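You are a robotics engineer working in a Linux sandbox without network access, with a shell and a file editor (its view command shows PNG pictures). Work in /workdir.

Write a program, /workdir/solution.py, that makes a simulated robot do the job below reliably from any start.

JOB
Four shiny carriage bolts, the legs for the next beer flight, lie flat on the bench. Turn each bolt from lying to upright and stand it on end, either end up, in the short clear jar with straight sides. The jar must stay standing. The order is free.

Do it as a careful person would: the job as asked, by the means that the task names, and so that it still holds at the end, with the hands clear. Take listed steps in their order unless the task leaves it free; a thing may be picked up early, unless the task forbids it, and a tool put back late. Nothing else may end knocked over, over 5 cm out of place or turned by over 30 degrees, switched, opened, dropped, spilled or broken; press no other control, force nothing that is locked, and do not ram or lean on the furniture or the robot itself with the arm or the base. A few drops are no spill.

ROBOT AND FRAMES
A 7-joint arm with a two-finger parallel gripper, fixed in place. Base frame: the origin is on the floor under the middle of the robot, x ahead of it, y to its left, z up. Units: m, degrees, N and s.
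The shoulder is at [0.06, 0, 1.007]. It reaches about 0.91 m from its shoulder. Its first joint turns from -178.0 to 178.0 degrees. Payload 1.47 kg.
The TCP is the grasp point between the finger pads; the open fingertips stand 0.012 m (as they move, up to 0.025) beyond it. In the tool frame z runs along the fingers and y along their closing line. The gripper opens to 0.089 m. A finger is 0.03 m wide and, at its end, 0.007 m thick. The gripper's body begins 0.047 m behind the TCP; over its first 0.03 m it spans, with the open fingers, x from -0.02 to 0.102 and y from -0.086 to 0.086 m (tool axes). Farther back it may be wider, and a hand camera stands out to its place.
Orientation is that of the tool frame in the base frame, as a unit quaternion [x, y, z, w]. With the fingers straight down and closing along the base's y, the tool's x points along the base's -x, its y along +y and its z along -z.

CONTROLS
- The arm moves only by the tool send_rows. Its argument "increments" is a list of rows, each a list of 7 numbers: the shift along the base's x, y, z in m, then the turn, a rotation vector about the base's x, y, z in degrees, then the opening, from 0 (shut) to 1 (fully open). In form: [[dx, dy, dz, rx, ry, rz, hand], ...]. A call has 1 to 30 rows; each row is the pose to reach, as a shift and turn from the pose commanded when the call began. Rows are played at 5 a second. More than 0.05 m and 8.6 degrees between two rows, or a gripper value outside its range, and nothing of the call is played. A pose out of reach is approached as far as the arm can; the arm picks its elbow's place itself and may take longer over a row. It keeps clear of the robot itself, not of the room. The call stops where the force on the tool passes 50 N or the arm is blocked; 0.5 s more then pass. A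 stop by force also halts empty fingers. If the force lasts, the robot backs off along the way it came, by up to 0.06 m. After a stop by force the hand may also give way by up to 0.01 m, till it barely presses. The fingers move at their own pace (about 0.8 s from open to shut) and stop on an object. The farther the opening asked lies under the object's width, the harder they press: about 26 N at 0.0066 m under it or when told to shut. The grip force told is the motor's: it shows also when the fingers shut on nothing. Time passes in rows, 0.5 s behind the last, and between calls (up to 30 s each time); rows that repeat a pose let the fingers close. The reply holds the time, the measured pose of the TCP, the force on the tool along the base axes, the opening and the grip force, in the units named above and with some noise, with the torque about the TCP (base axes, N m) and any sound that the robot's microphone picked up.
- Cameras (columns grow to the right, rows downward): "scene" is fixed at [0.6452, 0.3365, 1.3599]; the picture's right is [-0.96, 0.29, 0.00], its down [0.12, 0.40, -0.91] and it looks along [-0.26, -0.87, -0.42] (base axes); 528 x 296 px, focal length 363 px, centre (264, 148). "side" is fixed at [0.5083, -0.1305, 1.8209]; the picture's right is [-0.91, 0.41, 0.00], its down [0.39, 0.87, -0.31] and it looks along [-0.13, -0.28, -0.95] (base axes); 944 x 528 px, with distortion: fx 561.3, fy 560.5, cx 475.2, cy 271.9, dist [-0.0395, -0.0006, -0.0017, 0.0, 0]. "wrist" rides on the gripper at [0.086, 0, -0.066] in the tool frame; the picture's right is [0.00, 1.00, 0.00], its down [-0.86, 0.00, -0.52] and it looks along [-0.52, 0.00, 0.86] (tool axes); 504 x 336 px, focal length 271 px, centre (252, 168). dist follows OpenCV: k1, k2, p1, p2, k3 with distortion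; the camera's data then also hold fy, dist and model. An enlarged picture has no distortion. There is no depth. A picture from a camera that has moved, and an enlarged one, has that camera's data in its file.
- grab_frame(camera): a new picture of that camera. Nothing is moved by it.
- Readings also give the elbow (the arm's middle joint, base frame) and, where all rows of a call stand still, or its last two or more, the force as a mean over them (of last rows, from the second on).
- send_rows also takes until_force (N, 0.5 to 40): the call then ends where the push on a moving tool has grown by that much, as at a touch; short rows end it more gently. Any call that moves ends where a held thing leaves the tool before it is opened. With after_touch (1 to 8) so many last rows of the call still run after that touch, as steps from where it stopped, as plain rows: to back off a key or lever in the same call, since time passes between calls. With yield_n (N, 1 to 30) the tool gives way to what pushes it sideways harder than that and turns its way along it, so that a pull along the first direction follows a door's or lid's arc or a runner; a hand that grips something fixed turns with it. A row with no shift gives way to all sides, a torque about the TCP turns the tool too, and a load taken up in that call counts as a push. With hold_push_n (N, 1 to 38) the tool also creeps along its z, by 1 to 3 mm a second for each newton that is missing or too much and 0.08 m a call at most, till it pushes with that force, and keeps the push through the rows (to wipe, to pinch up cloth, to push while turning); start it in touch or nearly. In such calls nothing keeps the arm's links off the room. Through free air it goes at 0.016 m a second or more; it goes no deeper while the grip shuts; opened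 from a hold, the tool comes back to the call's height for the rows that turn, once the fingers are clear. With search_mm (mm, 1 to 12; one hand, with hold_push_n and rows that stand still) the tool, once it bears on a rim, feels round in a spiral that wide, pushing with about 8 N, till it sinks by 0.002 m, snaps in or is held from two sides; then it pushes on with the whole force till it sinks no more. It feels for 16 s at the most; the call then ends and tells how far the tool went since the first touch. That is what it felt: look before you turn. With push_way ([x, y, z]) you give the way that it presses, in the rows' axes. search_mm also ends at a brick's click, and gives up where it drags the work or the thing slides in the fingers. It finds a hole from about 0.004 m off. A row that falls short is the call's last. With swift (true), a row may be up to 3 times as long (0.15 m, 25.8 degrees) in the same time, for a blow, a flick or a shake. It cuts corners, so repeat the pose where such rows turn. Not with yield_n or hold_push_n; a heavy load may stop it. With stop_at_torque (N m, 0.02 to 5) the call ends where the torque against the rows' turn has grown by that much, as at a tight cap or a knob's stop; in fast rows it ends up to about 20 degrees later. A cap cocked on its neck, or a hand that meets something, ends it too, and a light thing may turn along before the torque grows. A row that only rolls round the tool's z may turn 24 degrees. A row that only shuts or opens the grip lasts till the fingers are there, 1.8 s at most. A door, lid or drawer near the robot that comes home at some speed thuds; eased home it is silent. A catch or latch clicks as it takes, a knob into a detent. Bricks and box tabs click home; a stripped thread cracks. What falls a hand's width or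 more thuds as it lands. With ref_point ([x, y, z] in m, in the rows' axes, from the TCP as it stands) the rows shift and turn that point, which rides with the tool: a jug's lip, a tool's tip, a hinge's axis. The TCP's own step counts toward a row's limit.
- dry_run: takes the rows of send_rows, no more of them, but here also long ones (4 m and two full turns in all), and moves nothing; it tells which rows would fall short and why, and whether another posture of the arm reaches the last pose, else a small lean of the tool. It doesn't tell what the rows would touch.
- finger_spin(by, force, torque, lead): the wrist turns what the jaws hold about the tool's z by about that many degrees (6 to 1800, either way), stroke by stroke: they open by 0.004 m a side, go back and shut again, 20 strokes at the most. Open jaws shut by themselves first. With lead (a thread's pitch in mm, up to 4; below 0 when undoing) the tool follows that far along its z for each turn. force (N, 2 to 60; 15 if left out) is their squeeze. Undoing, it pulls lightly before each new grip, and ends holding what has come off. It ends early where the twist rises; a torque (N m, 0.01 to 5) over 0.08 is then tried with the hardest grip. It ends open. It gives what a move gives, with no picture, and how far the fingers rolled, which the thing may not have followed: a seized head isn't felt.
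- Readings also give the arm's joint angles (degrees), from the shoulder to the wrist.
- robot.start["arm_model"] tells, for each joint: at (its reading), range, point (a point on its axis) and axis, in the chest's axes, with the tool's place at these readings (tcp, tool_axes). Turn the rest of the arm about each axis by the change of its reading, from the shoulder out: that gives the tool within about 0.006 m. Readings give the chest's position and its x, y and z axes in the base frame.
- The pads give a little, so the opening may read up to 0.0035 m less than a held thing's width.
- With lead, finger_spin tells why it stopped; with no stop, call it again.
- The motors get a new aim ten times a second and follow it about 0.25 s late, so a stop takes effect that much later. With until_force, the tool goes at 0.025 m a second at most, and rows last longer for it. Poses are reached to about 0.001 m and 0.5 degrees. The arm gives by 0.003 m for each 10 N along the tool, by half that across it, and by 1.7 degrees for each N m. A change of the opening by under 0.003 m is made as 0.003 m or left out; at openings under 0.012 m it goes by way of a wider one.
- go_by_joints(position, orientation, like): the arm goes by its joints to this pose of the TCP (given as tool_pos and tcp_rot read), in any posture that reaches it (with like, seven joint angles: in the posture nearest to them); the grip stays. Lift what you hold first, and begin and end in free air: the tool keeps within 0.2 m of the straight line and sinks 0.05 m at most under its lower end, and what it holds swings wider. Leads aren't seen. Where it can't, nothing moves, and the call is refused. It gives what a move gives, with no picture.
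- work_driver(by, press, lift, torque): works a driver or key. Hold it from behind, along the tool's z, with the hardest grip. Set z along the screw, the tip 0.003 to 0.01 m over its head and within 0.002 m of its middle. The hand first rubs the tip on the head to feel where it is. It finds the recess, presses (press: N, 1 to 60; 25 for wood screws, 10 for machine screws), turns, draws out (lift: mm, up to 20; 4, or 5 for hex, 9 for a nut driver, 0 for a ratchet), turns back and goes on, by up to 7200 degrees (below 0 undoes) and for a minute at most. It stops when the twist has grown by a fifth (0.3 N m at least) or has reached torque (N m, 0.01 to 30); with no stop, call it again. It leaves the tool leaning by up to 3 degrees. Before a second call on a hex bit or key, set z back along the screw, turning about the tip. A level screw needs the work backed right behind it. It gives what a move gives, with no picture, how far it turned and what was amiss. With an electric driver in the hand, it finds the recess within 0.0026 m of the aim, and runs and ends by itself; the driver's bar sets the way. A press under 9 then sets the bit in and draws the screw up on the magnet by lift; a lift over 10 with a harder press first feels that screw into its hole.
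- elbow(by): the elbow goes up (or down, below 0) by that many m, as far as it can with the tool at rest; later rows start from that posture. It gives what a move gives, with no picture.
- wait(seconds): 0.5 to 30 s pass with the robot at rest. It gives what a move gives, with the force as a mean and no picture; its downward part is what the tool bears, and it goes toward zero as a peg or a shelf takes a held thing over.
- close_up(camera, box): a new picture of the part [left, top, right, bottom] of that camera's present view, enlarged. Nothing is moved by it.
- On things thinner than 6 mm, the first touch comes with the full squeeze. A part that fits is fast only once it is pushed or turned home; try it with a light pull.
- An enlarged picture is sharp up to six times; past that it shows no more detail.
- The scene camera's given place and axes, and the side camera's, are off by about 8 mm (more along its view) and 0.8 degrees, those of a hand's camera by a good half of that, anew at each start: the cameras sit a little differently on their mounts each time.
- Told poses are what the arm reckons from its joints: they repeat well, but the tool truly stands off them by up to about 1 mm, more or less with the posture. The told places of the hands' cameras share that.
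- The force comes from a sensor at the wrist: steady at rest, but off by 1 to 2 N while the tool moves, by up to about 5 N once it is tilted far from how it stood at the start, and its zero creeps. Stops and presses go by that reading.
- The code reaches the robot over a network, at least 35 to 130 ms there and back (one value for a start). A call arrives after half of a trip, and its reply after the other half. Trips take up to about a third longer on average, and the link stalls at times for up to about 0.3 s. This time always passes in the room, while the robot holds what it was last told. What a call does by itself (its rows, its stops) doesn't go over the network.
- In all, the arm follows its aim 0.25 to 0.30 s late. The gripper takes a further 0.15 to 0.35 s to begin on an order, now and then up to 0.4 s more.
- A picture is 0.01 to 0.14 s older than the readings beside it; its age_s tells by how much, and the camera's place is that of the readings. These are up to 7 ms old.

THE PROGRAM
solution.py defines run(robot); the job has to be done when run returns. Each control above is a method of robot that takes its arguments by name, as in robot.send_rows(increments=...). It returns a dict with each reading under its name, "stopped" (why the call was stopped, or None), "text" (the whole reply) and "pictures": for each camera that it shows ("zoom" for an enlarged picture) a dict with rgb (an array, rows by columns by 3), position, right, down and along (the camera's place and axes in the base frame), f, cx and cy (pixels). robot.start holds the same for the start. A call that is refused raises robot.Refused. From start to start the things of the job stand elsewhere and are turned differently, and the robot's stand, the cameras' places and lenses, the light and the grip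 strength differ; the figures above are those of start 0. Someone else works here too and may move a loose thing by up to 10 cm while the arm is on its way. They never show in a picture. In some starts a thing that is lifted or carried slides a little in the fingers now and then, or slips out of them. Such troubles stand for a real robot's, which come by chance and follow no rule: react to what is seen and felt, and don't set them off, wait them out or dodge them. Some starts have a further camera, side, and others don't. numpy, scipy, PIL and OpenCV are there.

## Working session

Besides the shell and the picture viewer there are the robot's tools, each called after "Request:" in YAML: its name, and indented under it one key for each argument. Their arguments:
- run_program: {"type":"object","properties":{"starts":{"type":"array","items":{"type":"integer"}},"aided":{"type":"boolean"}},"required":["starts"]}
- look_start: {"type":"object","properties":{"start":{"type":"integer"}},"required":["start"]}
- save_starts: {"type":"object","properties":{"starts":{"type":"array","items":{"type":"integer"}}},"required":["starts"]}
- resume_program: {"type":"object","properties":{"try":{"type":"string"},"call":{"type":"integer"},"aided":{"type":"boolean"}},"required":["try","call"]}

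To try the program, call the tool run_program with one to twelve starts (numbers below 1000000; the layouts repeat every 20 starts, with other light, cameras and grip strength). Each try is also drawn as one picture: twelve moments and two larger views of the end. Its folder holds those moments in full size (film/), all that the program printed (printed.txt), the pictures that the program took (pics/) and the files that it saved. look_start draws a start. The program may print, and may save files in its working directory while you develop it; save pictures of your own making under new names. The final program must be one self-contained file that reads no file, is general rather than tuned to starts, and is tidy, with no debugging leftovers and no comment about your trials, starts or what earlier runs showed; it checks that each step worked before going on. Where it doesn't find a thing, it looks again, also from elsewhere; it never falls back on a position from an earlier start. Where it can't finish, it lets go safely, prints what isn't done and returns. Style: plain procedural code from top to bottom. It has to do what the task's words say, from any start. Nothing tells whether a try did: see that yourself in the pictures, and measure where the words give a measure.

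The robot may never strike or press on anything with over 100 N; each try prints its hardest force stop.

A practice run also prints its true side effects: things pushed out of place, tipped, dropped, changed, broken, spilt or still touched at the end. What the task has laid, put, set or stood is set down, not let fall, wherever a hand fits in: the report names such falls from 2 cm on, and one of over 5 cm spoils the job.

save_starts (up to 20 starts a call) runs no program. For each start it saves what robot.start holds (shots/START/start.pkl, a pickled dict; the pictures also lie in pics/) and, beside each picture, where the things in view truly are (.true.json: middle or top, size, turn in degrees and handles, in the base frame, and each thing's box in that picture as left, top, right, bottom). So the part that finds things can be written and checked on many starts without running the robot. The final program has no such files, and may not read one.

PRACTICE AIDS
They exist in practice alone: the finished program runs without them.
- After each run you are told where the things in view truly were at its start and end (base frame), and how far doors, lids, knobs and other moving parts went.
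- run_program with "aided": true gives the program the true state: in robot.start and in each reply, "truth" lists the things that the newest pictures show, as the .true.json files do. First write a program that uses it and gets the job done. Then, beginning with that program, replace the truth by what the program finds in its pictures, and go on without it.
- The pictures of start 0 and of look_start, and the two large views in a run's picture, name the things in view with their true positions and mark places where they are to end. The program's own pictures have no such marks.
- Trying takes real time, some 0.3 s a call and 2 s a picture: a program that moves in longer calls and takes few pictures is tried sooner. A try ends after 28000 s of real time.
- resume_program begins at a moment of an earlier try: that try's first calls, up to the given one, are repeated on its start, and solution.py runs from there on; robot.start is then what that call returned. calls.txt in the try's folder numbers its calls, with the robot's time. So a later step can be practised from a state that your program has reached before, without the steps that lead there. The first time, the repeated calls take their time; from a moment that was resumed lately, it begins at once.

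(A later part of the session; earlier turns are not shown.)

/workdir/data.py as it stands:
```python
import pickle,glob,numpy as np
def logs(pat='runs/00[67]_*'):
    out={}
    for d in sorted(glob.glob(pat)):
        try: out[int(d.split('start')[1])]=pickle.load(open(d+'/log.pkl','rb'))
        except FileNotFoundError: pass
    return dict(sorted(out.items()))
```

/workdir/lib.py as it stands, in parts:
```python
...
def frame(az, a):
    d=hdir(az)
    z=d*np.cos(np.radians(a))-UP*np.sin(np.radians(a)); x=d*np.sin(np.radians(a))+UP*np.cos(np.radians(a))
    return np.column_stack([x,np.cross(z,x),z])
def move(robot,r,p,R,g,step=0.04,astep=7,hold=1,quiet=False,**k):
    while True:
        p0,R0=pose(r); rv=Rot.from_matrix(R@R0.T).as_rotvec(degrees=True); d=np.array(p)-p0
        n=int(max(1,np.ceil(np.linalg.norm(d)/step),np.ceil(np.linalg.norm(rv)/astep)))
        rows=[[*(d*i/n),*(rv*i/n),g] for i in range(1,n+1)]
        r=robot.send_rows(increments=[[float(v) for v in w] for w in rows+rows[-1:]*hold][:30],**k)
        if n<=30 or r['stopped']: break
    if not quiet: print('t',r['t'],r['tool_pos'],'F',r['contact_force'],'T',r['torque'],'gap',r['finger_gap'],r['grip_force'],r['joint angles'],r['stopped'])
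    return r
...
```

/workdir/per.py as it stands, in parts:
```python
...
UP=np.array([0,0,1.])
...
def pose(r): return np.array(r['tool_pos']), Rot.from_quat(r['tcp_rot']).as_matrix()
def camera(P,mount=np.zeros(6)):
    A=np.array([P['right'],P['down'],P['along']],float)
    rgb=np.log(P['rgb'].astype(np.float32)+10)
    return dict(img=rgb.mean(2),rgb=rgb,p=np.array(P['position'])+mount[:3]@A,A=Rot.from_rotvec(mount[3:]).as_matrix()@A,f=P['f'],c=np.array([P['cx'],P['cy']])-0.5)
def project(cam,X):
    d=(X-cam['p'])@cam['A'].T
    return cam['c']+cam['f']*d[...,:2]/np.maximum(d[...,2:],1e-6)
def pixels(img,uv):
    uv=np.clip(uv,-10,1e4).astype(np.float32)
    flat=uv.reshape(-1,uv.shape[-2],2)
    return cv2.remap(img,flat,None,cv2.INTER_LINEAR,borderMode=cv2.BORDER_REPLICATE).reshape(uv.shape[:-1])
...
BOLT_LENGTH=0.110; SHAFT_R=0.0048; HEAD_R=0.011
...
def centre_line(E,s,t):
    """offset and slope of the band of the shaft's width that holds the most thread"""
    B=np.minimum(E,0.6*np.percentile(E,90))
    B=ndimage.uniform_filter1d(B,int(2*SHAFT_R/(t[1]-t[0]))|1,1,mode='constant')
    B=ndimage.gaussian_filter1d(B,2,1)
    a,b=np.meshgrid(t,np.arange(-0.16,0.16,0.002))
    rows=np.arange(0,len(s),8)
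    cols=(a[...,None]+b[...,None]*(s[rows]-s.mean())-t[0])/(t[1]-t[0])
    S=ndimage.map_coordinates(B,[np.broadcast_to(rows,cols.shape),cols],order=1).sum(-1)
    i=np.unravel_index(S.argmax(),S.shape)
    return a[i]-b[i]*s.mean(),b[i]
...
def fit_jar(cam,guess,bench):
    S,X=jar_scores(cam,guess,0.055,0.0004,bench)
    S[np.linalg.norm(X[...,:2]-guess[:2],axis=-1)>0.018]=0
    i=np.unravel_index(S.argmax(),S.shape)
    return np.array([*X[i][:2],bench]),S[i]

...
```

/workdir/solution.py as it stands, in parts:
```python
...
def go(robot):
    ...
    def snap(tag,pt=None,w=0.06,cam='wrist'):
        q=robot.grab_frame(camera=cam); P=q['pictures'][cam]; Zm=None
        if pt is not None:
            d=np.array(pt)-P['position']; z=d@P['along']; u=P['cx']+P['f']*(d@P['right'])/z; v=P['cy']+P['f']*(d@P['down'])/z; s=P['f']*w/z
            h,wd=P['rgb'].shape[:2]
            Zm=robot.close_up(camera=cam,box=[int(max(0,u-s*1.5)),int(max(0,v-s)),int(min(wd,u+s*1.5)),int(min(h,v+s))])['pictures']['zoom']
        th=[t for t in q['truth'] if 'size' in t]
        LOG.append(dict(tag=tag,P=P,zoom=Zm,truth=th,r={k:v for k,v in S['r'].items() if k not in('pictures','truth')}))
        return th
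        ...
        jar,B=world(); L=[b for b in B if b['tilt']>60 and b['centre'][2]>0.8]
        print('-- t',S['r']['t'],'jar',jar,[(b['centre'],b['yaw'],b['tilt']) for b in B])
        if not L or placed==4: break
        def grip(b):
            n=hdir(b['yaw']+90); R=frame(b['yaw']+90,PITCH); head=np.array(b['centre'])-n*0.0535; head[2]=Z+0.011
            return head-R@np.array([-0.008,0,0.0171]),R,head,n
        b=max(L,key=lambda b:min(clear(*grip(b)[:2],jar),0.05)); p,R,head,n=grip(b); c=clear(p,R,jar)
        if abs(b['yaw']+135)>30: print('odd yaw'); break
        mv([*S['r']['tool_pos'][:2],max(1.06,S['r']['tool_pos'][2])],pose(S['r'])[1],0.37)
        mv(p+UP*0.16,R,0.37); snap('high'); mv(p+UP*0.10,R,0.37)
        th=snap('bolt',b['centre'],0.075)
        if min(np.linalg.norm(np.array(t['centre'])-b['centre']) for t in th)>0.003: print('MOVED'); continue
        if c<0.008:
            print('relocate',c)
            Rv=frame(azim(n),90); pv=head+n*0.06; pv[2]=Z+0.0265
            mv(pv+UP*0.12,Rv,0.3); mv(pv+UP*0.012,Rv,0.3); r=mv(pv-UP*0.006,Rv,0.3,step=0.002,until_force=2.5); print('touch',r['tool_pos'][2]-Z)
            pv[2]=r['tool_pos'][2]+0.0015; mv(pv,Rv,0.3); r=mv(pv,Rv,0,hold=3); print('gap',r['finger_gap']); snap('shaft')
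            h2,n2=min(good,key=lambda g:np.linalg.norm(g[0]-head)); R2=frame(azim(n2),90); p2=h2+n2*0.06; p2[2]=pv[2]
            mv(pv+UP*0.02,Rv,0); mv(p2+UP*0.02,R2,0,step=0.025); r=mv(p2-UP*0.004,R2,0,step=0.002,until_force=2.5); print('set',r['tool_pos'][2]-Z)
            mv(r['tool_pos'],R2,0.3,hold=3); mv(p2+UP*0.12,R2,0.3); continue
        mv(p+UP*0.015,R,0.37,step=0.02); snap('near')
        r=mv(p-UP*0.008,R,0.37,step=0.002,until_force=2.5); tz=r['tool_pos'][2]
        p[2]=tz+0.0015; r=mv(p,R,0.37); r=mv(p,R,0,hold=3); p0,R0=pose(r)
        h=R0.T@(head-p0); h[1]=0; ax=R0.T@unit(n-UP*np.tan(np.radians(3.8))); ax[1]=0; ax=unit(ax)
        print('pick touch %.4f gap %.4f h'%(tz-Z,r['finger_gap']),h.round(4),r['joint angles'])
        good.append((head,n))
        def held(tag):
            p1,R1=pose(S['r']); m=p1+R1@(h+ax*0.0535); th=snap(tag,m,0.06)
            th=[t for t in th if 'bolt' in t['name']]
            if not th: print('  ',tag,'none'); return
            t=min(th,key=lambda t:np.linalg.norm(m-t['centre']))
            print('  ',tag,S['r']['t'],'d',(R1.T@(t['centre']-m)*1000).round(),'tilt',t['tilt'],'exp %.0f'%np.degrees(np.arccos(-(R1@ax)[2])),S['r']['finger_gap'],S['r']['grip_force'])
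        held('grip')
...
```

View /workdir/view/m.png

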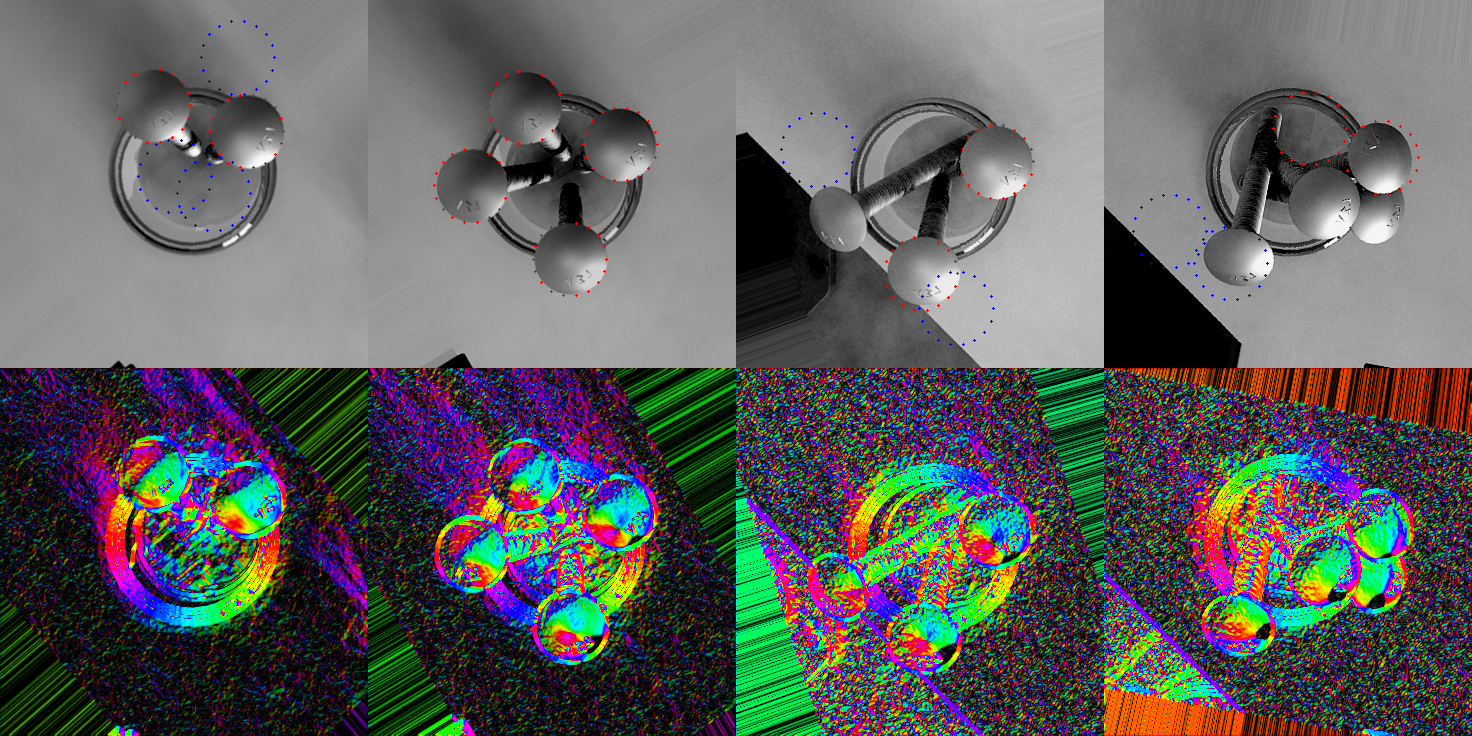

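```bash
cd /workdir && cat >> per.py <<'E'

JAR_FLOOR=0.0055; JAR_HEIGHT=0.084; MOUTH_R=0.0254
def standing_bolts(cam,jar,least=0.2):
    slope=lambda sigma:np.dstack([ndimage.gaussian_filter(cam['img'],sigma,order=o) for o in((0,1),(1,0))])
    edges=slope(1.0)-slope(3.0)
    way,lean,skew,slack=(g.ravel() for g in np.meshgrid(np.radians(np.arange(0,360,1.5)),np.radians([3,7,11,16,21,25,29]),np.radians([-30,0,30]),np.arange(-0.006,0.0021,0.0007)))
    flat=lambda a:np.c_[np.cos(a),np.sin(a),0*a]
    axis=flat(way+skew)*np.sin(lean)[:,None]+UP*np.cos(lean)[:,None]
    tip=jar+flat(way)*(MOUTH_R-SHAFT_R+slack)[:,None]+UP*JAR_HEIGHT-axis*((JAR_HEIGHT-JAR_FLOOR)/axis[:,2:])
    head=tip+axis*BOLT_LENGTH
    side=flat(way+skew+np.pi/2); a=np.radians(np.arange(0,360,9))[:,None]
    uv=project(cam,head[:,None]+0.0108*(np.cos(a)*side[:,None]+np.sin(a)*np.cross(axis,side)[:,None]))
    along=np.roll(uv,1,1)-np.roll(uv,-1,1)
    gx,gy=(np.vstack([pixels(edges[...,k].copy(),part) for part in np.array_split(uv,4)]) for k in(0,1))
    across=(gx*along[...,1]-gy*along[...,0])**2/(along**2).sum(-1); power=gx**2+gy**2+1e-12
    score=((across/power)**6*power/(power+0.004**2)).mean(1)
    found=[]
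    while len(found)<6 and score.max()>least:
        i=score.argmax(); found.append((head[i],tip[i],score[i],np.degrees(lean[i])))
        score[np.linalg.norm(head-head[i],axis=1)<0.017]=0
    return found
E
cat > t8.py <<'E'
from per import *
from data import logs
import pickle,time
np.set_printoptions(suppress=True,linewidth=200)
D=logs(); Z=0.86; M=pickle.load(open('M.pkl','rb')); rng=np.random.default_rng(0)
for s,L in D.items():
    out=[]
    for e in [e for e in L if e['tag']=='jar']:
        B=[np.array(t['centre']) for t in e['truth'] if 'jar' in t['name']]
        n=[t['tilt'] for t in e['truth'] if 'bolt' in t['name'] and t['tilt']<50]
        cam=camera(e['zoom'],M[s]); p,sc=fit_jar(cam,B[0],Z); t0=time.time()
        out.append('%s '%n+' '.join('%.2f(%.0f)'%(q,l) for h,t,q,l in standing_bolts(cam,p)[:len(n)+1]))
    print(s,' | '.join(out))
print(time.time()-t0)
E
python3 t8.py
```

```text
0 [30] 0.70(29) 0.41(3) | [30] 0.77(29) 0.41(3) | [30, 11] 0.76(11) 0.52(29) 0.45(3) | [29, 27, 18] 0.73(16) 0.64(29) 0.46(29) 0.44(3)
1 [7] 0.60(7) 0.39(29) | [7, 8] 0.76(3) 0.57(11) 0.39(7) | [7, 8, 8] 0.86(7) 0.75(3) 0.64(16) 0.39(7) | [7, 7, 8, 8] 0.80(11) 0.76(7) 0.65(3) 0.64(7) 0.45(3)
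2 [7] 0.83(3) 0.40(3) | [7, 7] 0.76(3) 0.72(7) 0.32(3) | [7, 7, 7] 0.81(3) 0.72(3) 0.63(7) 0.34(3) | [7, 8, 7, 7] 0.84(3) 0.80(7) 0.74(11) 0.64(3) 0.39(3)
3 [0] 0.64(3) 0.37(3) | [29, 23] 0.70(21) 0.49(29) 0.46(3) | [27, 24, 29] 0.76(29) 0.75(21) 0.53(29) 0.46(3) | [27, 22, 25, 13] 0.77(25) 0.72(29) 0.52(7) 0.51(29) 0.40(3)
4 [8] 0.70(16) 0.37(3) | [30] 0.65(29) 0.59(29) | [30, 10] 0.78(7) 0.72(29) 0.41(3) | [29, 7, 13] 0.76(3) 0.57(3) 0.48(29) 0.47(3)
5 [] 0.35(3) | [6] 0.71(3) 0.38(3) | [6, 7] 0.79(3) 0.72(3) 0.36(3) | [6, 7, 7] 0.79(7) 0.76(7) 0.73(11) 0.37(3)
6 [7] 0.71(3) 0.39(3) | [7, 8] 0.73(7) 0.62(11) 0.32(3) | [7, 8, 7] 0.80(3) 0.70(21) 0.62(7) 0.33(3) | [7, 7, 8, 7] 0.82(7) 0.80(3) 0.75(7) 0.62(16) 0.32(3)
7 [7] 0.74(3) 0.41(3) | [7, 8] 0.70(7) 0.65(7) 0.28(3) | [7, 7, 8] 0.74(11) 0.69(11) 0.63(11) 0.27(21) | [7, 6, 7, 8] 0.81(3) 0.78(3) 0.70(3) 0.66(16) 0.36(3)
8 [] 0.31(7)
9 [] 0.37(7) | [7] 0.75(3) 0.36(3) | [29, 7] 0.81(7) 0.66(29) 0.37(3) | [29, 12, 7] 0.82(3) 0.76(29) 0.68(11) 0.40(3)
10 [8] 0.64(3) 0.37(3) | [8, 8] 0.75(7) 0.59(7) 0.33(3) | [8, 8, 6] 0.75(16) 0.73(7) 0.62(7) 0.34(3) | [8, 7, 8, 6] 0.82(3) 0.74(3) 0.74(7) 0.69(7) 0.30(3)
0.3276052474975586
```

```bash
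cd /workdir && python3 - <<'E'
src=open('per.py').read()
src=src.replace("np.arange(-0.006,0.0021,0.0007)","np.arange(-0.0028,0.0022,0.0007)")
src=src.replace("    found=[]\n    while len(found)<6","""    busy=(edges**2).sum(-1); busy=ndimage.gaussian_filter(busy/(busy+0.02**2),2)
    inner=0.75*uv+0.25*uv.mean(1,keepdims=True)
    score-=PEN*np.vstack([pixels(busy,part) for part in np.array_split(inner,4)]).mean(1)
    found=[]\n    while len(found)<6""").replace("JAR_FLOOR=","PEN=0.7; JAR_FLOOR=")
open('per.py','w').write(src)
E
python3 t8.py
```

```text
0 [30] 0.67(29) | [30] 0.61(29) 0.23(21) | [30, 11] 0.65(11) 0.37(29) 0.22(25) | [29, 27, 18] 0.65(16) 0.57(25) 0.29(29) 0.20(29)
1 [7] 0.59(3) 0.26(29) | [7, 8] 0.63(7) 0.57(7) 0.28(25) | [7, 8, 8] 0.71(3) 0.63(7) 0.62(3) | [7, 7, 8, 8] 0.70(7) 0.69(11) 0.62(3) 0.61(7)
2 [7] 0.76(3) | [7, 7] 0.77(3) 0.71(3) | [7, 7, 7] 0.75(3) 0.66(7) 0.61(7) | [7, 8, 7, 7] 0.76(3) 0.72(3) 0.69(3) 0.56(7)
3 [0] 0.39(3) | [29, 23] 0.63(21) 0.26(29) 0.20(25) | [27, 24, 29] 0.67(21) 0.56(29) 0.20(29) | [27, 22, 25, 13] 0.67(25) 0.56(29)
4 [8] 0.64(3) | [30] 0.41(29) 0.36(29) | [30, 10] 0.69(7) 0.57(29) 0.21(25) | [29, 7, 13] 0.69(7) 0.32(25) 0.22(29)
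5 []  | [6] 0.60(7) | [6, 7] 0.72(7) 0.66(3) | [6, 7, 7] 0.71(7) 0.67(3) 0.66(3)
6 [7] 0.69(7) | [7, 8] 0.67(7) 0.59(7) | [7, 8, 7] 0.74(3) 0.69(3) 0.59(7) | [7, 7, 8, 7] 0.77(3) 0.71(3) 0.70(3) 0.56(3)
7 [7] 0.67(7) | [7, 8] 0.62(3) 0.57(7) 0.21(25) | [7, 7, 8] 0.75(3) 0.66(3) 0.64(3) 0.21(21) | [7, 6, 7, 8] 0.71(7) 0.69(3) 0.62(7) 0.60(3) 0.25(21)
8 [] 
9 [] 0.23(29) | [7] 0.68(7) 0.24(21) | [29, 7] 0.67(7) 0.60(29) 0.28(21) | [29, 12, 7] 0.73(7) 0.65(29) 0.59(11) 0.27(25)
10 [8] 0.57(7) | [8, 8] 0.68(7) 0.57(7) | [8, 8, 6] 0.73(3) 0.67(3) 0.61(3) | [8, 7, 8, 6] 0.71(3) 0.68(3) 0.67(3) 0.66(3)
0.2067852020263672
```

```bash
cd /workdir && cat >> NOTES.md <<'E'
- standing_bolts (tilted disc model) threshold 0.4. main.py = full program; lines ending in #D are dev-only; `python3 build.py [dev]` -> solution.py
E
cat > build.py <<'E'
import sys,re
L=open('/workdir/main.py').read().split('\n')
dev=len(sys.argv)>1
open('/workdir/solution.py','w').write('\n'.join(l for l in L if dev or not l.rstrip().endswith('#D')))
compile(open('/workdir/solution.py').read(),'solution.py','exec')
E
cat > main.py <<'E'
"""Stands four carriage bolts, head up, in the short clear jar.

All is found with the wrist camera. Each bolt is taken by the rim of its head, turned upright,
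measured in the hand, and lowered until its tip touches the jar's floor. It is let go leaning a
little outward against the rim, which leaves the middle free for the next one.
Units are m and degrees. The state of the job is kept in one record, w.
"""
from types import SimpleNamespace

import cv2
import numpy as np
from scipy import ndimage
from scipy.optimize import least_squares, minimize
from scipy.spatial.transform import Rotation
LOGF = open('log.txt', 'w') if __name__ != 'main' else None  #D
def log(*a): print(*[np.round(v, 4) if isinstance(v, (np.ndarray, float, np.floating)) else v for v in a], file=LOGF, flush=True)  #D

UP = np.array([0.0, 0.0, 1.0])
TOOL_Y = np.array([0.0, 1.0, 0.0])
SHOULDER = np.array([0.06, 0.0, 1.007])

# The bolts. Their length runs from the rim of the head to the tip.
BOLTS = 4
BOLT_LENGTH = 0.110
THREAD_LENGTH = 0.100
THREAD_PITCH = 0.0254 / 16
SHAFT_R = 0.0048
HEAD_R = 0.011
SLOPE = (HEAD_R - SHAFT_R) / BOLT_LENGTH

# The jar. Its rings (radius, height) are the edges of neck, shoulder, label and base.
JAR_R = 0.032
JAR_HEIGHT = 0.084
JAR_FLOOR = 0.0055
MOUTH_R = 0.0254
JAR_RINGS = [(0.025, 0.083), (0.0272, 0.083), (0.025, 0.076), (0.027, 0.076),
             (0.0292, 0.068), (0.0317, 0.060), (0.032, 0.039), (0.031, 0.002)]

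# The hand, in mm in the tool frame: boxes that hold it, and the outline of an open finger.
HAND_BOXES = [((-16, 16), (-23, 23), (-14, 25)), ((-8, 8), (-29, 29), (-45, 17)),
              ((-7, 7), (-67, 67), (-70, -30)), ((-27, 27), (-50, 50), (-85, -47)),
              ((-37, 37), (-50, 50), (-190, -85)), ((-57, -33), (-17, 17), (-118, -79)),
              ((74, 108), (-17, 17), (-98, -65))]
HAND = np.vstack([np.reshape(np.meshgrid(*[np.linspace(a, b, (b - a) // 7 + 1) for a, b in box]),
                             (3, -1)).T for box in HAND_BOXES]) / 1000
FINGER_EDGES = np.array([[(14, 3, 11.5), (14, 6, 11.5)], [(-10, 0, 11), (10, 0, 11)],
                         [(-14.7, 0, -8), (-14.7, 0, 6)], [(15, 7.1, 9), (15, 7.1, 0)]]) / 1000
FULL_GAP = 0.089
OPEN_GAP = 0.033
RELEASE_GAP = 0.029

# Heights over the bench.
SURVEY_HEIGHT = 0.45    # of the camera, for a wide view
LOOK_HEIGHT = 0.27      # of the camera, for a close view
CARRY_HEIGHT = 0.185    # of the TCP, with the fingers down
TURN_HEIGHT = 0.25      # of the TCP, while a bolt hangs from the fingers
HOVER_HEIGHT = 0.135    # of the tip of a hanging bolt

USUAL_BENCH_HEIGHT = 0.86   # a first guess only; the height is then seen and felt
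PICK_PITCH = 72
TIP_RADIUS = 0.009          # a standing bolt's tip lies this far from the jar's middle
LEAN = 7.5
SPOTS = (0, 85, -85, 180)   # places round the rim, from the far side to the hand's side


class Setback(Exception):
    """A step didn't work. The message tells what was seen or felt."""


# ---------------------------------------------------------------- geometry

def unit(v):
    return v / np.linalg.norm(v)


def level(azimuth):
    """The level unit vector, or vectors, of that azimuth."""
    a = np.radians(azimuth)
    return np.stack([np.cos(a), np.sin(a), np.zeros_like(a)], -1)


def bearing(v):
    return np.degrees(np.arctan2(v[1], v[0]))


def wrap(angle):
    return (angle + 180) % 360 - 180


def apart(a, b):
    """The distance between points as seen from above."""
    return np.linalg.norm((a - b)[..., :2], axis=-1)


def at_height(p, z):
    return np.array([p[0], p[1], z])


def tool_axes(yaw, pitch):
    """The tool's axes with its camera side toward yaw, and its fingers pitched down by pitch."""
    c, s = np.cos(np.radians(pitch)), np.sin(np.radians(pitch))
    x, z = level(yaw) * s + UP * c, level(yaw) * c - UP * s
    return np.column_stack([x, np.cross(z, x), z])


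def yaw_of(R):
    return bearing(R[:, 1]) + 90


def tool_for(hold, head, axis, yaw):
    """The tool pose that puts the held bolt's head at head, with its shaft along axis."""
    R = Rotation.align_vectors([axis, level(yaw - 90)], [hold.axis, TOOL_Y], [np.inf, 1])[0]
    return head - R.apply(hold.head), R.as_matrix()


def lying_axis(azimuth):
    return unit(level(azimuth) - UP * SLOPE)


def in_reach(p, R):
    """Whether the wrist is neither too far from the shoulder nor too near it at this pose."""
    back = p - 0.247 * R[:, 2] - SHOULDER
    along = back @ R[:, 2]
    return 0.22 < np.hypot(along, np.linalg.norm(back - along * R[:, 2]) - 0.076) < 0.63


def room(points, posts):
    """The least distance from points to upright posts, given as (top's middle, radius)."""
    return min([np.maximum(apart(points, top) - radius, points[:, 2] - top[2]).min()
                for top, radius in posts], default=1.0)


def bolt_posts(bolt):
    shaft = bolt.head + np.linspace(0.01, BOLT_LENGTH, 11)[:, None] * lying_axis(bolt.azimuth)
    return [(bolt.head + UP * HEAD_R, HEAD_R)] + [(p + UP * SHAFT_R, 0.006) for p in shaft]


def head_posts(w):
    return [(bolt.head + UP * 0.005, HEAD_R) for bolt in w.standing]


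def obstacles(w):
    posts = [(w.jar + UP * JAR_HEIGHT, JAR_R)] + head_posts(w)
    return posts + [post for bolt in w.lying for post in bolt_posts(bolt)]


# ---------------------------------------------------------------- pictures

def shifted(cam, mount):
    """The camera, shifted and turned in its own axes by the six numbers of mount."""
    axes = Rotation.from_rotvec(mount[3:]).as_matrix() @ cam.axes
    return SimpleNamespace(**{**vars(cam), "place": cam.place + mount[:3] @ cam.axes, "axes": axes})


def camera_of(picture):
    rgb = picture["rgb"].astype(np.float32)
    return SimpleNamespace(
        grey=rgb.mean(2), image=np.log(rgb + 10).mean(2), place=np.array(picture["position"]),
        axes=np.array([picture["right"], picture["down"], picture["along"]]),
        focal=picture["f"], centre=np.array([picture["cx"], picture["cy"]]) - 0.5)


def in_tool_frame(w, cam):
    """The same picture, from the wrist camera's told place in the tool frame."""
    return SimpleNamespace(**{**vars(cam), "place": w.eye.place, "axes": w.eye.axes})


def project(cam, points):
    d = (points - cam.place) @ cam.axes.T
    return cam.centre + cam.focal * d[..., :2] / np.maximum(d[..., 2:], 1e-6)


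def in_view(cam, points, margin=0):
    uv = project(cam, points)
    return ((uv >= margin) & (uv < np.array(cam.image.shape[::-1]) - margin)).all(-1)


def pixels(image, uv):
    return ndimage.map_coordinates(image, [uv[..., 1], uv[..., 0]], order=1, mode="nearest")


def sample(cam, points):
    return pixels(cam.image, project(cam, points))


def plan_view(cam, middle, half, step, z):
    """The picture laid on a level square at height z, and that square's points."""
    g = np.arange(-half, half + step / 2, step)
    x, y = np.meshgrid(middle[0] + g, middle[1] + g)
    points = np.stack([x, y, np.full_like(x, z)], -1)
    return sample(cam, points), points


def peaks(score, spacing, least, most):
    top = (score == ndimage.maximum_filter(score, spacing)) & (score > least)
    return sorted(zip(*np.nonzero(top)), key=lambda i: -score[i])[:most]


def slopes(image, sigma):
    return [ndimage.gaussian_filter(image, sigma, order=order) for order in ((0, 1), (1, 0))]


def take_picture(w):
    return shifted(camera_of(w.robot.grab_frame(camera="wrist")["pictures"]["wrist"]), w.mount)


def enlarge(w, cam, points):
    """A new, enlarged picture of the part of the view of cam that holds these points."""
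    uv = project(cam, np.reshape(points, (-1, 3)))
    size = np.array(cam.image.shape[::-1])
    box = [*np.clip(uv.min(0), 0, size - 30), *np.clip(uv.max(0) + 1, 30, size)]
    reply = w.robot.close_up(camera="wrist", box=[int(v) for v in box])
    return shifted(camera_of(reply["pictures"]["zoom"]), w.mount)


# ---------------------------------------------------------------- the camera's mount

def fit_mount(cam, gap):
    """How the camera sits off its told place, from the outline of the open fingers.

    cam is in the tool frame. Gives None if the outline doesn't fit.
    """
    share = np.linspace(0, 1, 12)[:, None]
    finger = np.array([a + (b - a) * share for a, b in FINGER_EDGES]) + TOOL_Y * gap / 2
    points = np.vstack([finger, finger * [1, -1, 1]])
    uv = project(cam, points)
    run = uv[:, -1] - uv[:, 0]
    out = run[:, ::-1] * [1, -1] / np.linalg.norm(run, axis=1, keepdims=True)
    inside = uv.reshape(2, -1, 2).mean(1).repeat(len(FINGER_EDGES), 0)
    out = (out * np.sign(((uv.mean(1) - inside) * out).sum(1, keepdims=True)))[:, None]

    steps = np.arange(-0.012, 0.0121, 0.0008)
    shifts = np.reshape(np.meshgrid(steps, steps, steps[::2]), (3, -1)).T
    uv = project(cam, points[:, ::3] - (shifts @ cam.axes)[:, None, None])
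    contrast = pixels(cam.image, uv + 2 * out) - pixels(cam.image, uv - 2 * out)
    mount = np.r_[shifts[np.minimum(contrast, 0.7).mean((1, 2)).argmax()], 0, 0, 0]

    grey = ndimage.gaussian_filter(cam.grey, 0.7)
    offsets = np.arange(-3.5, 3.6, 0.25)
    for _ in range(2):
        uv = project(shifted(cam, mount), points)
        rise = np.diff(pixels(grey, uv[:, :, None] + out[:, :, None] * offsets[:, None]))
        rise = np.maximum(rise - rise.max(-1, keepdims=True) / 2, 0) + 1e-9
        edge = uv + out * ((rise @ (offsets[1:] - 0.125)) / rise.sum(-1))[..., None]

        def misfit(m):
            return ((project(shifted(cam, m), points) - edge) * out).sum(-1).ravel()

        mount = least_squares(lambda m: np.r_[misfit(m), m[:3] / 0.004, m[3:] / 0.005], mount,
                              loss="soft_l1", x_scale=0.004).x
    log('mount', mount * 1000, np.percentile(np.abs(misfit(mount)), 80))  #D
    return mount if np.percentile(np.abs(misfit(mount)), 80) < 0.8 else None


# ---------------------------------------------------------------- bolts in pictures

def bolt_guesses(cam, bench):
    """Middles and azimuths of dark bars of a bolt's size with plain bench round them."""
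    plan, points = plan_view(cam, cam.place, 1.2 * (cam.place[2] - bench), 0.002, bench + 0.008)
    n = len(plan)
    rough = np.abs(cv2.GaussianBlur(plan, (0, 0), 0.6) - cv2.GaussianBlur(plan, (0, 0), 1.5))
    scores = []
    for azimuth in range(0, 180, 4):
        turn = cv2.getRotationMatrix2D((n // 2, n // 2), azimuth, 1)
        core = cv2.blur(cv2.warpAffine(plan, turn, (n, n)), (15, 5))
        dark = np.minimum(np.roll(core, 8, 0), np.roll(core, -8, 0)) - core
        dark = np.min([np.roll(dark, k, 1) for k in (-15, 0, 15)], 0)
        turned = cv2.warpAffine(rough, turn, (n, n))
        side, end = cv2.blur(turned, (55, 5)), cv2.blur(turned, (3, 7))
        around = sum(np.roll(side, 11 * k, 0) + np.roll(end, 33 * k, 1) for k in (-1, 1))
        score = np.clip(dark, 0, 0.15) * cv2.blur(turned, (55, 7)) / (around + 0.01)
        scores.append(cv2.warpAffine(score, cv2.invertAffineTransform(turn), (n, n)))
    best = np.max(scores, 0) * in_view(cam, points, 15) * (apart(points, SHOULDER) < 0.8)
    azimuths = 4.0 * np.argmax(scores, 0)
    log('  bolt guesses', np.array([best[i] for i in peaks(best, 13, 0.04, 10)]).round(2))  #D
    return [(points[i], azimuths[i]) for i in peaks(best, 13, 0.04, 10)]


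def thread_wave(strip, s):
    """A strip of picture along a shaft, with the thread's period brought to a standstill."""
    step = s[1] - s[0]
    ripple = strip - ndimage.gaussian_filter1d(strip, 0.001 / step, 0)
    wave = ripple * np.exp(2j * np.pi * s / THREAD_PITCH)[:, None]
    return ndimage.gaussian_filter(wave, (0.0016 / step, 1))


def middle_line(thread, s, t):
    """Offset (at s = 0) and slope of the band of a shaft's width that holds the most thread."""
    step = t[1] - t[0]
    band = np.minimum(thread, 0.6 * np.percentile(thread, 90))
    band = ndimage.uniform_filter1d(band, int(2 * SHAFT_R / step) | 1, 1, mode="constant")
    band = ndimage.gaussian_filter1d(band, 2, 1)
    offset, slope = (g.ravel() for g in np.meshgrid(t, np.arange(-0.16, 0.16, 0.002)))
    rows = np.arange(0, len(s), 8)
    columns = (offset[:, None] + slope[:, None] * (s[rows] - s.mean()) - t[0]) / step
    best = pixels(band, np.stack(np.broadcast_arrays(columns, rows), -1)).sum(1).argmax()
    return offset[best] - slope[best] * s.mean(), slope[best]


def fit_lying(cam, middle, azimuth, bench):
    """The bolt that lies near this guess, or None. Its thread tells that it is one."""
    s, t = np.arange(-0.08, 0.08, 0.00025), np.arange(-0.016, 0.0161, 0.00025)
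    core, crest = np.abs(s) < 0.035, np.abs(t) < 0.0025
    middle, axis = at_height(middle, bench + 0.0105), level(azimuth)
    for stage in ("line", "ends", "line"):
        strip = sample(cam, middle + s[:, None, None] * axis + t[:, None] * level(azimuth + 90))
        wave = thread_wave(strip, s)
        thread = np.abs(wave)
        strength = np.median(thread[core][:, crest])
        threaded = ndimage.binary_closing(thread[:, crest].mean(1) > 0.45 * strength, np.ones(8))
        runs = ndimage.label(threaded)[0]
        run = s[runs == np.bincount(runs[core], minlength=2)[1:].argmax() + 1]
        if len(run) == 0:
            return None
        tip = run[-1]
        if stage == "line":
            offset, slope = middle_line(thread[core], s[core], t)
            middle = middle + offset * level(azimuth + 90)
            azimuth += np.degrees(slope)
            axis = level(azimuth)
        else:
            sides = np.abs(slopes(strip, 1.5)[0])[:, np.abs(t) < 0.006].mean(1)
            necks = [sides[np.abs(s - at) < 0.004].sum() for at in (run[-1] - 0.104, run[0] + 0.104)]
            if necks[1] > necks[0]:
                azimuth, tip = azimuth + 180, -run[0]
            middle = middle + level(azimuth) * (tip - BOLT_LENGTH / 2)
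            axis = lying_axis(azimuth)

    line = wave[core][:, crest].mean(1)
    stretch = np.arange(0.9, 1.1, 0.0005)
    tone = np.abs(np.exp(2j * np.pi * np.outer(stretch - 1, s[core]) / THREAD_PITCH) @ line)
    beside = min(np.median(thread[core][:, side * t > 0.007]) for side in (-1, 1))
    log('    fit_lying', middle, 'snr', round(strength / (beside + 1e-9), 1), 'tone', round(tone.max() / np.abs(line).sum(), 2), 'len', run[-1] - run[0], 'stretch', stretch[tone.argmax()])  #D
    if (strength < 4 * beside or tone.max() < 0.8 * np.abs(line).sum()
            or abs((run[-1] - run[0]) * stretch[tone.argmax()] - THREAD_LENGTH) > 0.008):
        return None
    head = middle + level(azimuth) * (tip - BOLT_LENGTH)
    return SimpleNamespace(head=at_height(head, bench + HEAD_R), azimuth=wrap(azimuth),
                           bench=bench + (cam.place[2] - middle[2]) * (1 - stretch[tone.argmax()]))


def middle_of(bolt):
    return bolt.head + level(bolt.azimuth) * BOLT_LENGTH / 2


def inspect_bolt(w, cam, middle, azimuth):
    corners = [middle + a * level(azimuth) + b * level(azimuth + 90)
               for a in (-0.075, 0.075) for b in (-0.02, 0.02)]
    return fit_lying(enlarge(w, cam, corners), middle, azimuth, w.bench)


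def fit_held(cam, hold):
    """The bolt's line in the tool frame, or None if no thread is seen.

    The thread is finer in the picture where it is farther away, which gives the line's depth.
    """
    def way(angle):
        return np.stack([np.sin(angle), np.zeros_like(angle), np.cos(angle)], -1)

    angle = np.arctan2(hold.axis[0], hold.axis[2])
    s, t = np.arange(0.018, 0.10, 0.0002), np.arange(-0.014, 0.0141, 0.0002)
    start = hold.head * [1, 0, 1]
    s = s[in_view(cam, start + s[:, None] * way(angle), 2)]
    if len(s) < 150:
        return None
    strip = sample(cam, start + s[:, None, None] * way(angle) + t[:, None] * TOOL_Y)
    thread = np.max([np.abs(thread_wave(strip, s * k)) for k in (0.85, 1, 1.15)], 0)
    offset, slope = middle_line(thread, s, t)
    points = start + s[:, None] * way(angle) + (offset + slope * s)[:, None] * TOOL_Y
    ripple = sample(cam, points[:, None] + t[np.abs(t) < 0.002, None] * TOOL_Y).mean(1)
    ripple -= ndimage.gaussian_filter1d(ripple, 6)
    ripple /= np.sqrt(ndimage.gaussian_filter1d(ripple ** 2, 15) / 2) + 1e-4
    rays = (points - cam.place).T

    def tone(angle, depth):
        normal = way(angle - np.pi / 2)
        distance = normal @ (start - cam.place) + depth - 0.0028    # to the thread's near side
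        along = distance[..., None] * (way(angle) @ rays) / (normal @ rays)
        return np.abs((np.exp(2j * np.pi * along / THREAD_PITCH) * ripple).mean(-1))

    angles, depths = (g.ravel() for g in np.meshgrid(angle + np.radians(np.arange(-25, 25.1, 0.5)),
                                                     np.arange(-0.01, 0.0101, 0.0004)))
    best = tone(angles, depths).argmax()
    fit = minimize(lambda x: -tone(x[0], x[1] / 10 - 1), [angles[best], (depths[best] + 1) * 10],
                   method="Powell")
    angle, depth = fit.x[0], fit.x[1] / 10 - 1
    log('    held angle', round(np.degrees(angle), 1), 'depth', depth, 'y', offset, slope, 'tone', round(-fit.fun, 2))  #D
    if -fit.fun < 0.55:
        return None
    return SimpleNamespace(head=start + depth * way(angle - np.pi / 2) + offset * TOOL_Y,
                           axis=unit(way(angle) + slope * TOOL_Y), gap=hold.gap)


# ---------------------------------------------------------------- the jar in pictures

def jar_scores(cam, middle, half, step, bench):
    """For each place of a square on the bench, how well the jar's rings would fit the edges."""
    score = 0
    for radius, height in JAR_RINGS:
        plan, points = plan_view(cam, middle, half, step, bench + height)
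        gx, gy = slopes(plan, 0.8)
        strength = (1 - 1 / (1 + (gx ** 2 + gy ** 2) / 0.008 ** 2)) * in_view(cam, points)
        n = int(radius / step) + 3
        y, x = np.mgrid[-n:n + 1, -n:n + 1]
        ring = np.exp(-(np.hypot(x, y) - radius / step) ** 2)
        ring /= ring.sum() * 4 * len(JAR_RINGS)
        edge_angle, ring_angle = np.arctan2(gy, gx), np.arctan2(y, x)
        score += sum(cv2.filter2D(strength * wave(k * edge_angle), -1, ring * wave(k * ring_angle))
                     for k in (2, 4, 6, 8) for wave in (np.cos, np.sin))
    return score, points


def jar_guesses(cam, bench):
    score, points = jar_scores(cam, cam.place, cam.place[2] - bench, 0.002, bench)
    score[apart(points, SHOULDER) > 0.8] = 0
    log('  jar guesses', np.array([score[i] for i in peaks(score, 21, 0.12, 3)]).round(2))  #D
    return [at_height(points[i], bench) for i in peaks(score, 21, 0.12, 3)]


def bolts_in_jar(cam, jar):
    """The bolts that stand in the jar, by the outlines of their heads."""
    way, lean, skew, slack = (g.ravel() for g in np.meshgrid(
        np.arange(0, 360, 1.5), np.radians([3, 7, 11, 16, 21, 25, 29]), [-30, 0, 30],
        np.arange(-0.0028, 0.0022, 0.0007)))
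    upward = level(way + skew) * np.sin(lean)[:, None] + UP * np.cos(lean)[:, None]
    rest = jar + level(way) * (MOUTH_R - SHAFT_R + slack)[:, None] + UP * JAR_HEIGHT
    tip = rest - upward * (JAR_HEIGHT - JAR_FLOOR) / upward[:, 2:]
    head = tip + upward * BOLT_LENGTH
    across = level(way + skew + 90)
    circle = level(np.arange(0, 360, 9.0))[:, :2] * (HEAD_R - 0.0002)
    uv = project(cam, head[:, None] + circle @ np.stack([across, np.cross(upward, across)], 1))

    gx, gy = np.subtract(slopes(cam.image, 1), slopes(cam.image, 3))
    busy = ndimage.gaussian_filter(1 - 1 / (1 + (gx ** 2 + gy ** 2) / 0.02 ** 2), 2)
    gx, gy = pixels(gx, uv), pixels(gy, uv)
    run = np.roll(uv, 1, 1) - np.roll(uv, -1, 1)
    power = gx ** 2 + gy ** 2 + 1e-12
    agreement = (gx * run[..., 1] - gy * run[..., 0]) ** 2 / (run ** 2).sum(-1) / power
    score = (agreement ** 6 * power / (power + 0.004 ** 2)).mean(1)
    score -= 0.7 * pixels(busy, 0.75 * uv + 0.25 * uv.mean(1, keepdims=True)).mean(1)

    bolts = []
    while len(bolts) < BOLTS and score.max() > 0.4:
        best = score.argmax()
        log('    head', round(score[best], 2), 'r', apart(head[best], jar), 'az', round(bearing(head[best] - jar)), 'lean', round(np.degrees(lean[best])))  #D
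        bolts.append(SimpleNamespace(head=head[best], tip=tip[best]))
        score[apart(head, head[best]) < 0.017] = 0
    return bolts


def inspect_jar(w, cam, guess):
    """The jar's place near this guess and the bolts in it, or None if it isn't there."""
    box = [guess + level(a) * r + UP * z for a in range(0, 360, 45)
           for r, z in ((0.045, 0), (0.052, 0.115))]
    close = enlarge(w, cam, box)
    score, points = jar_scores(close, guess, 0.055, 0.0004, w.bench)
    score[apart(points, guess) > 0.015] = 0
    jar = at_height(points[np.unravel_index(score.argmax(), score.shape)], w.bench)
    bolts = bolts_in_jar(close, jar) if score.max() > 0.12 else []
    log('    jar', jar, 'score', round(score.max(), 2), len(bolts))  #D
    return (jar, bolts) if score.max() > 0.28 - 0.035 * max(len(bolts), w.placed) else None


def spot_jar(w, cam):
    for guess in jar_guesses(cam, w.bench):
        seen = inspect_jar(w, cam, guess)
        if seen:
            return seen
    return None


# ---------------------------------------------------------------- moving

def tool_pose(w):
    return np.array(w.now["tool_pos"]), Rotation.from_quat(w.now["tcp_rot"]).as_matrix()


def holding(w):
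    return w.hold is not None and abs(w.now["finger_gap"] - w.hold.gap) < 0.004


def move(w, p, R, step=0.03, touch=None):
    """Goes straight to a pose. With touch (N) it ends at a push, and then gives True."""
    guard = {"until_force": touch} if touch else {}
    while True:
        p0, R0 = tool_pose(w)
        whole = np.r_[p - p0, Rotation.from_matrix(R @ R0.T).as_rotvec(degrees=True)]
        n = int(max(np.linalg.norm(whole[:3]) / step, np.linalg.norm(whole[3:]) / 6)) + 1
        rows = [[*(whole * min(k / n, 1)).tolist(), w.opening] for k in range(1, n + 2)]
        w.now = w.robot.send_rows(increments=rows[:30], **guard)
        if w.now["stopped"]: log('  stop', w.now['t'], w.now['stopped'][:150], w.now['tool_pos'], w.now['contact_force'])  #D
        if w.hold is not None and (not holding(w) or "left the tool" in str(w.now["stopped"])):
            raise Setback("the bolt has left the fingers")
        if w.now["stopped"]:
            if touch:
                return True
            raise Setback(w.now["stopped"])
        if n <= 30 or "out of reach" in w.now["text"]:
            break
    p0, R0 = tool_pose(w)
    if np.linalg.norm(p - p0) > 0.008 or Rotation.from_matrix(R @ R0.T).magnitude() > 0.07:
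        log('  short', w.now['text'][:600])  #D
        raise Setback("the arm fell short of its pose")
    return False


def set_gap(w, gap):
    w.opening = gap / FULL_GAP
    w.now = w.robot.send_rows(increments=[[0, 0, 0, 0, 0, 0, w.opening]] * 4)


def rise(w, height):
    """Goes straight up to this height over the bench, if the TCP is lower."""
    p, R = tool_pose(w)
    if p[2] < w.bench + height - 0.01:
        move(w, at_height(p, w.bench + height), R, step=0.02)


def lower(w, p, R, beyond):
    """Goes down to a pose and up to beyond past it, till a touch. Gives the height left to it."""
    for goal, step, touch in ((p + UP * 0.012, 0.02, 4), (p - UP * beyond, 0.0015, 2.5)):
        touched_at = np.inf
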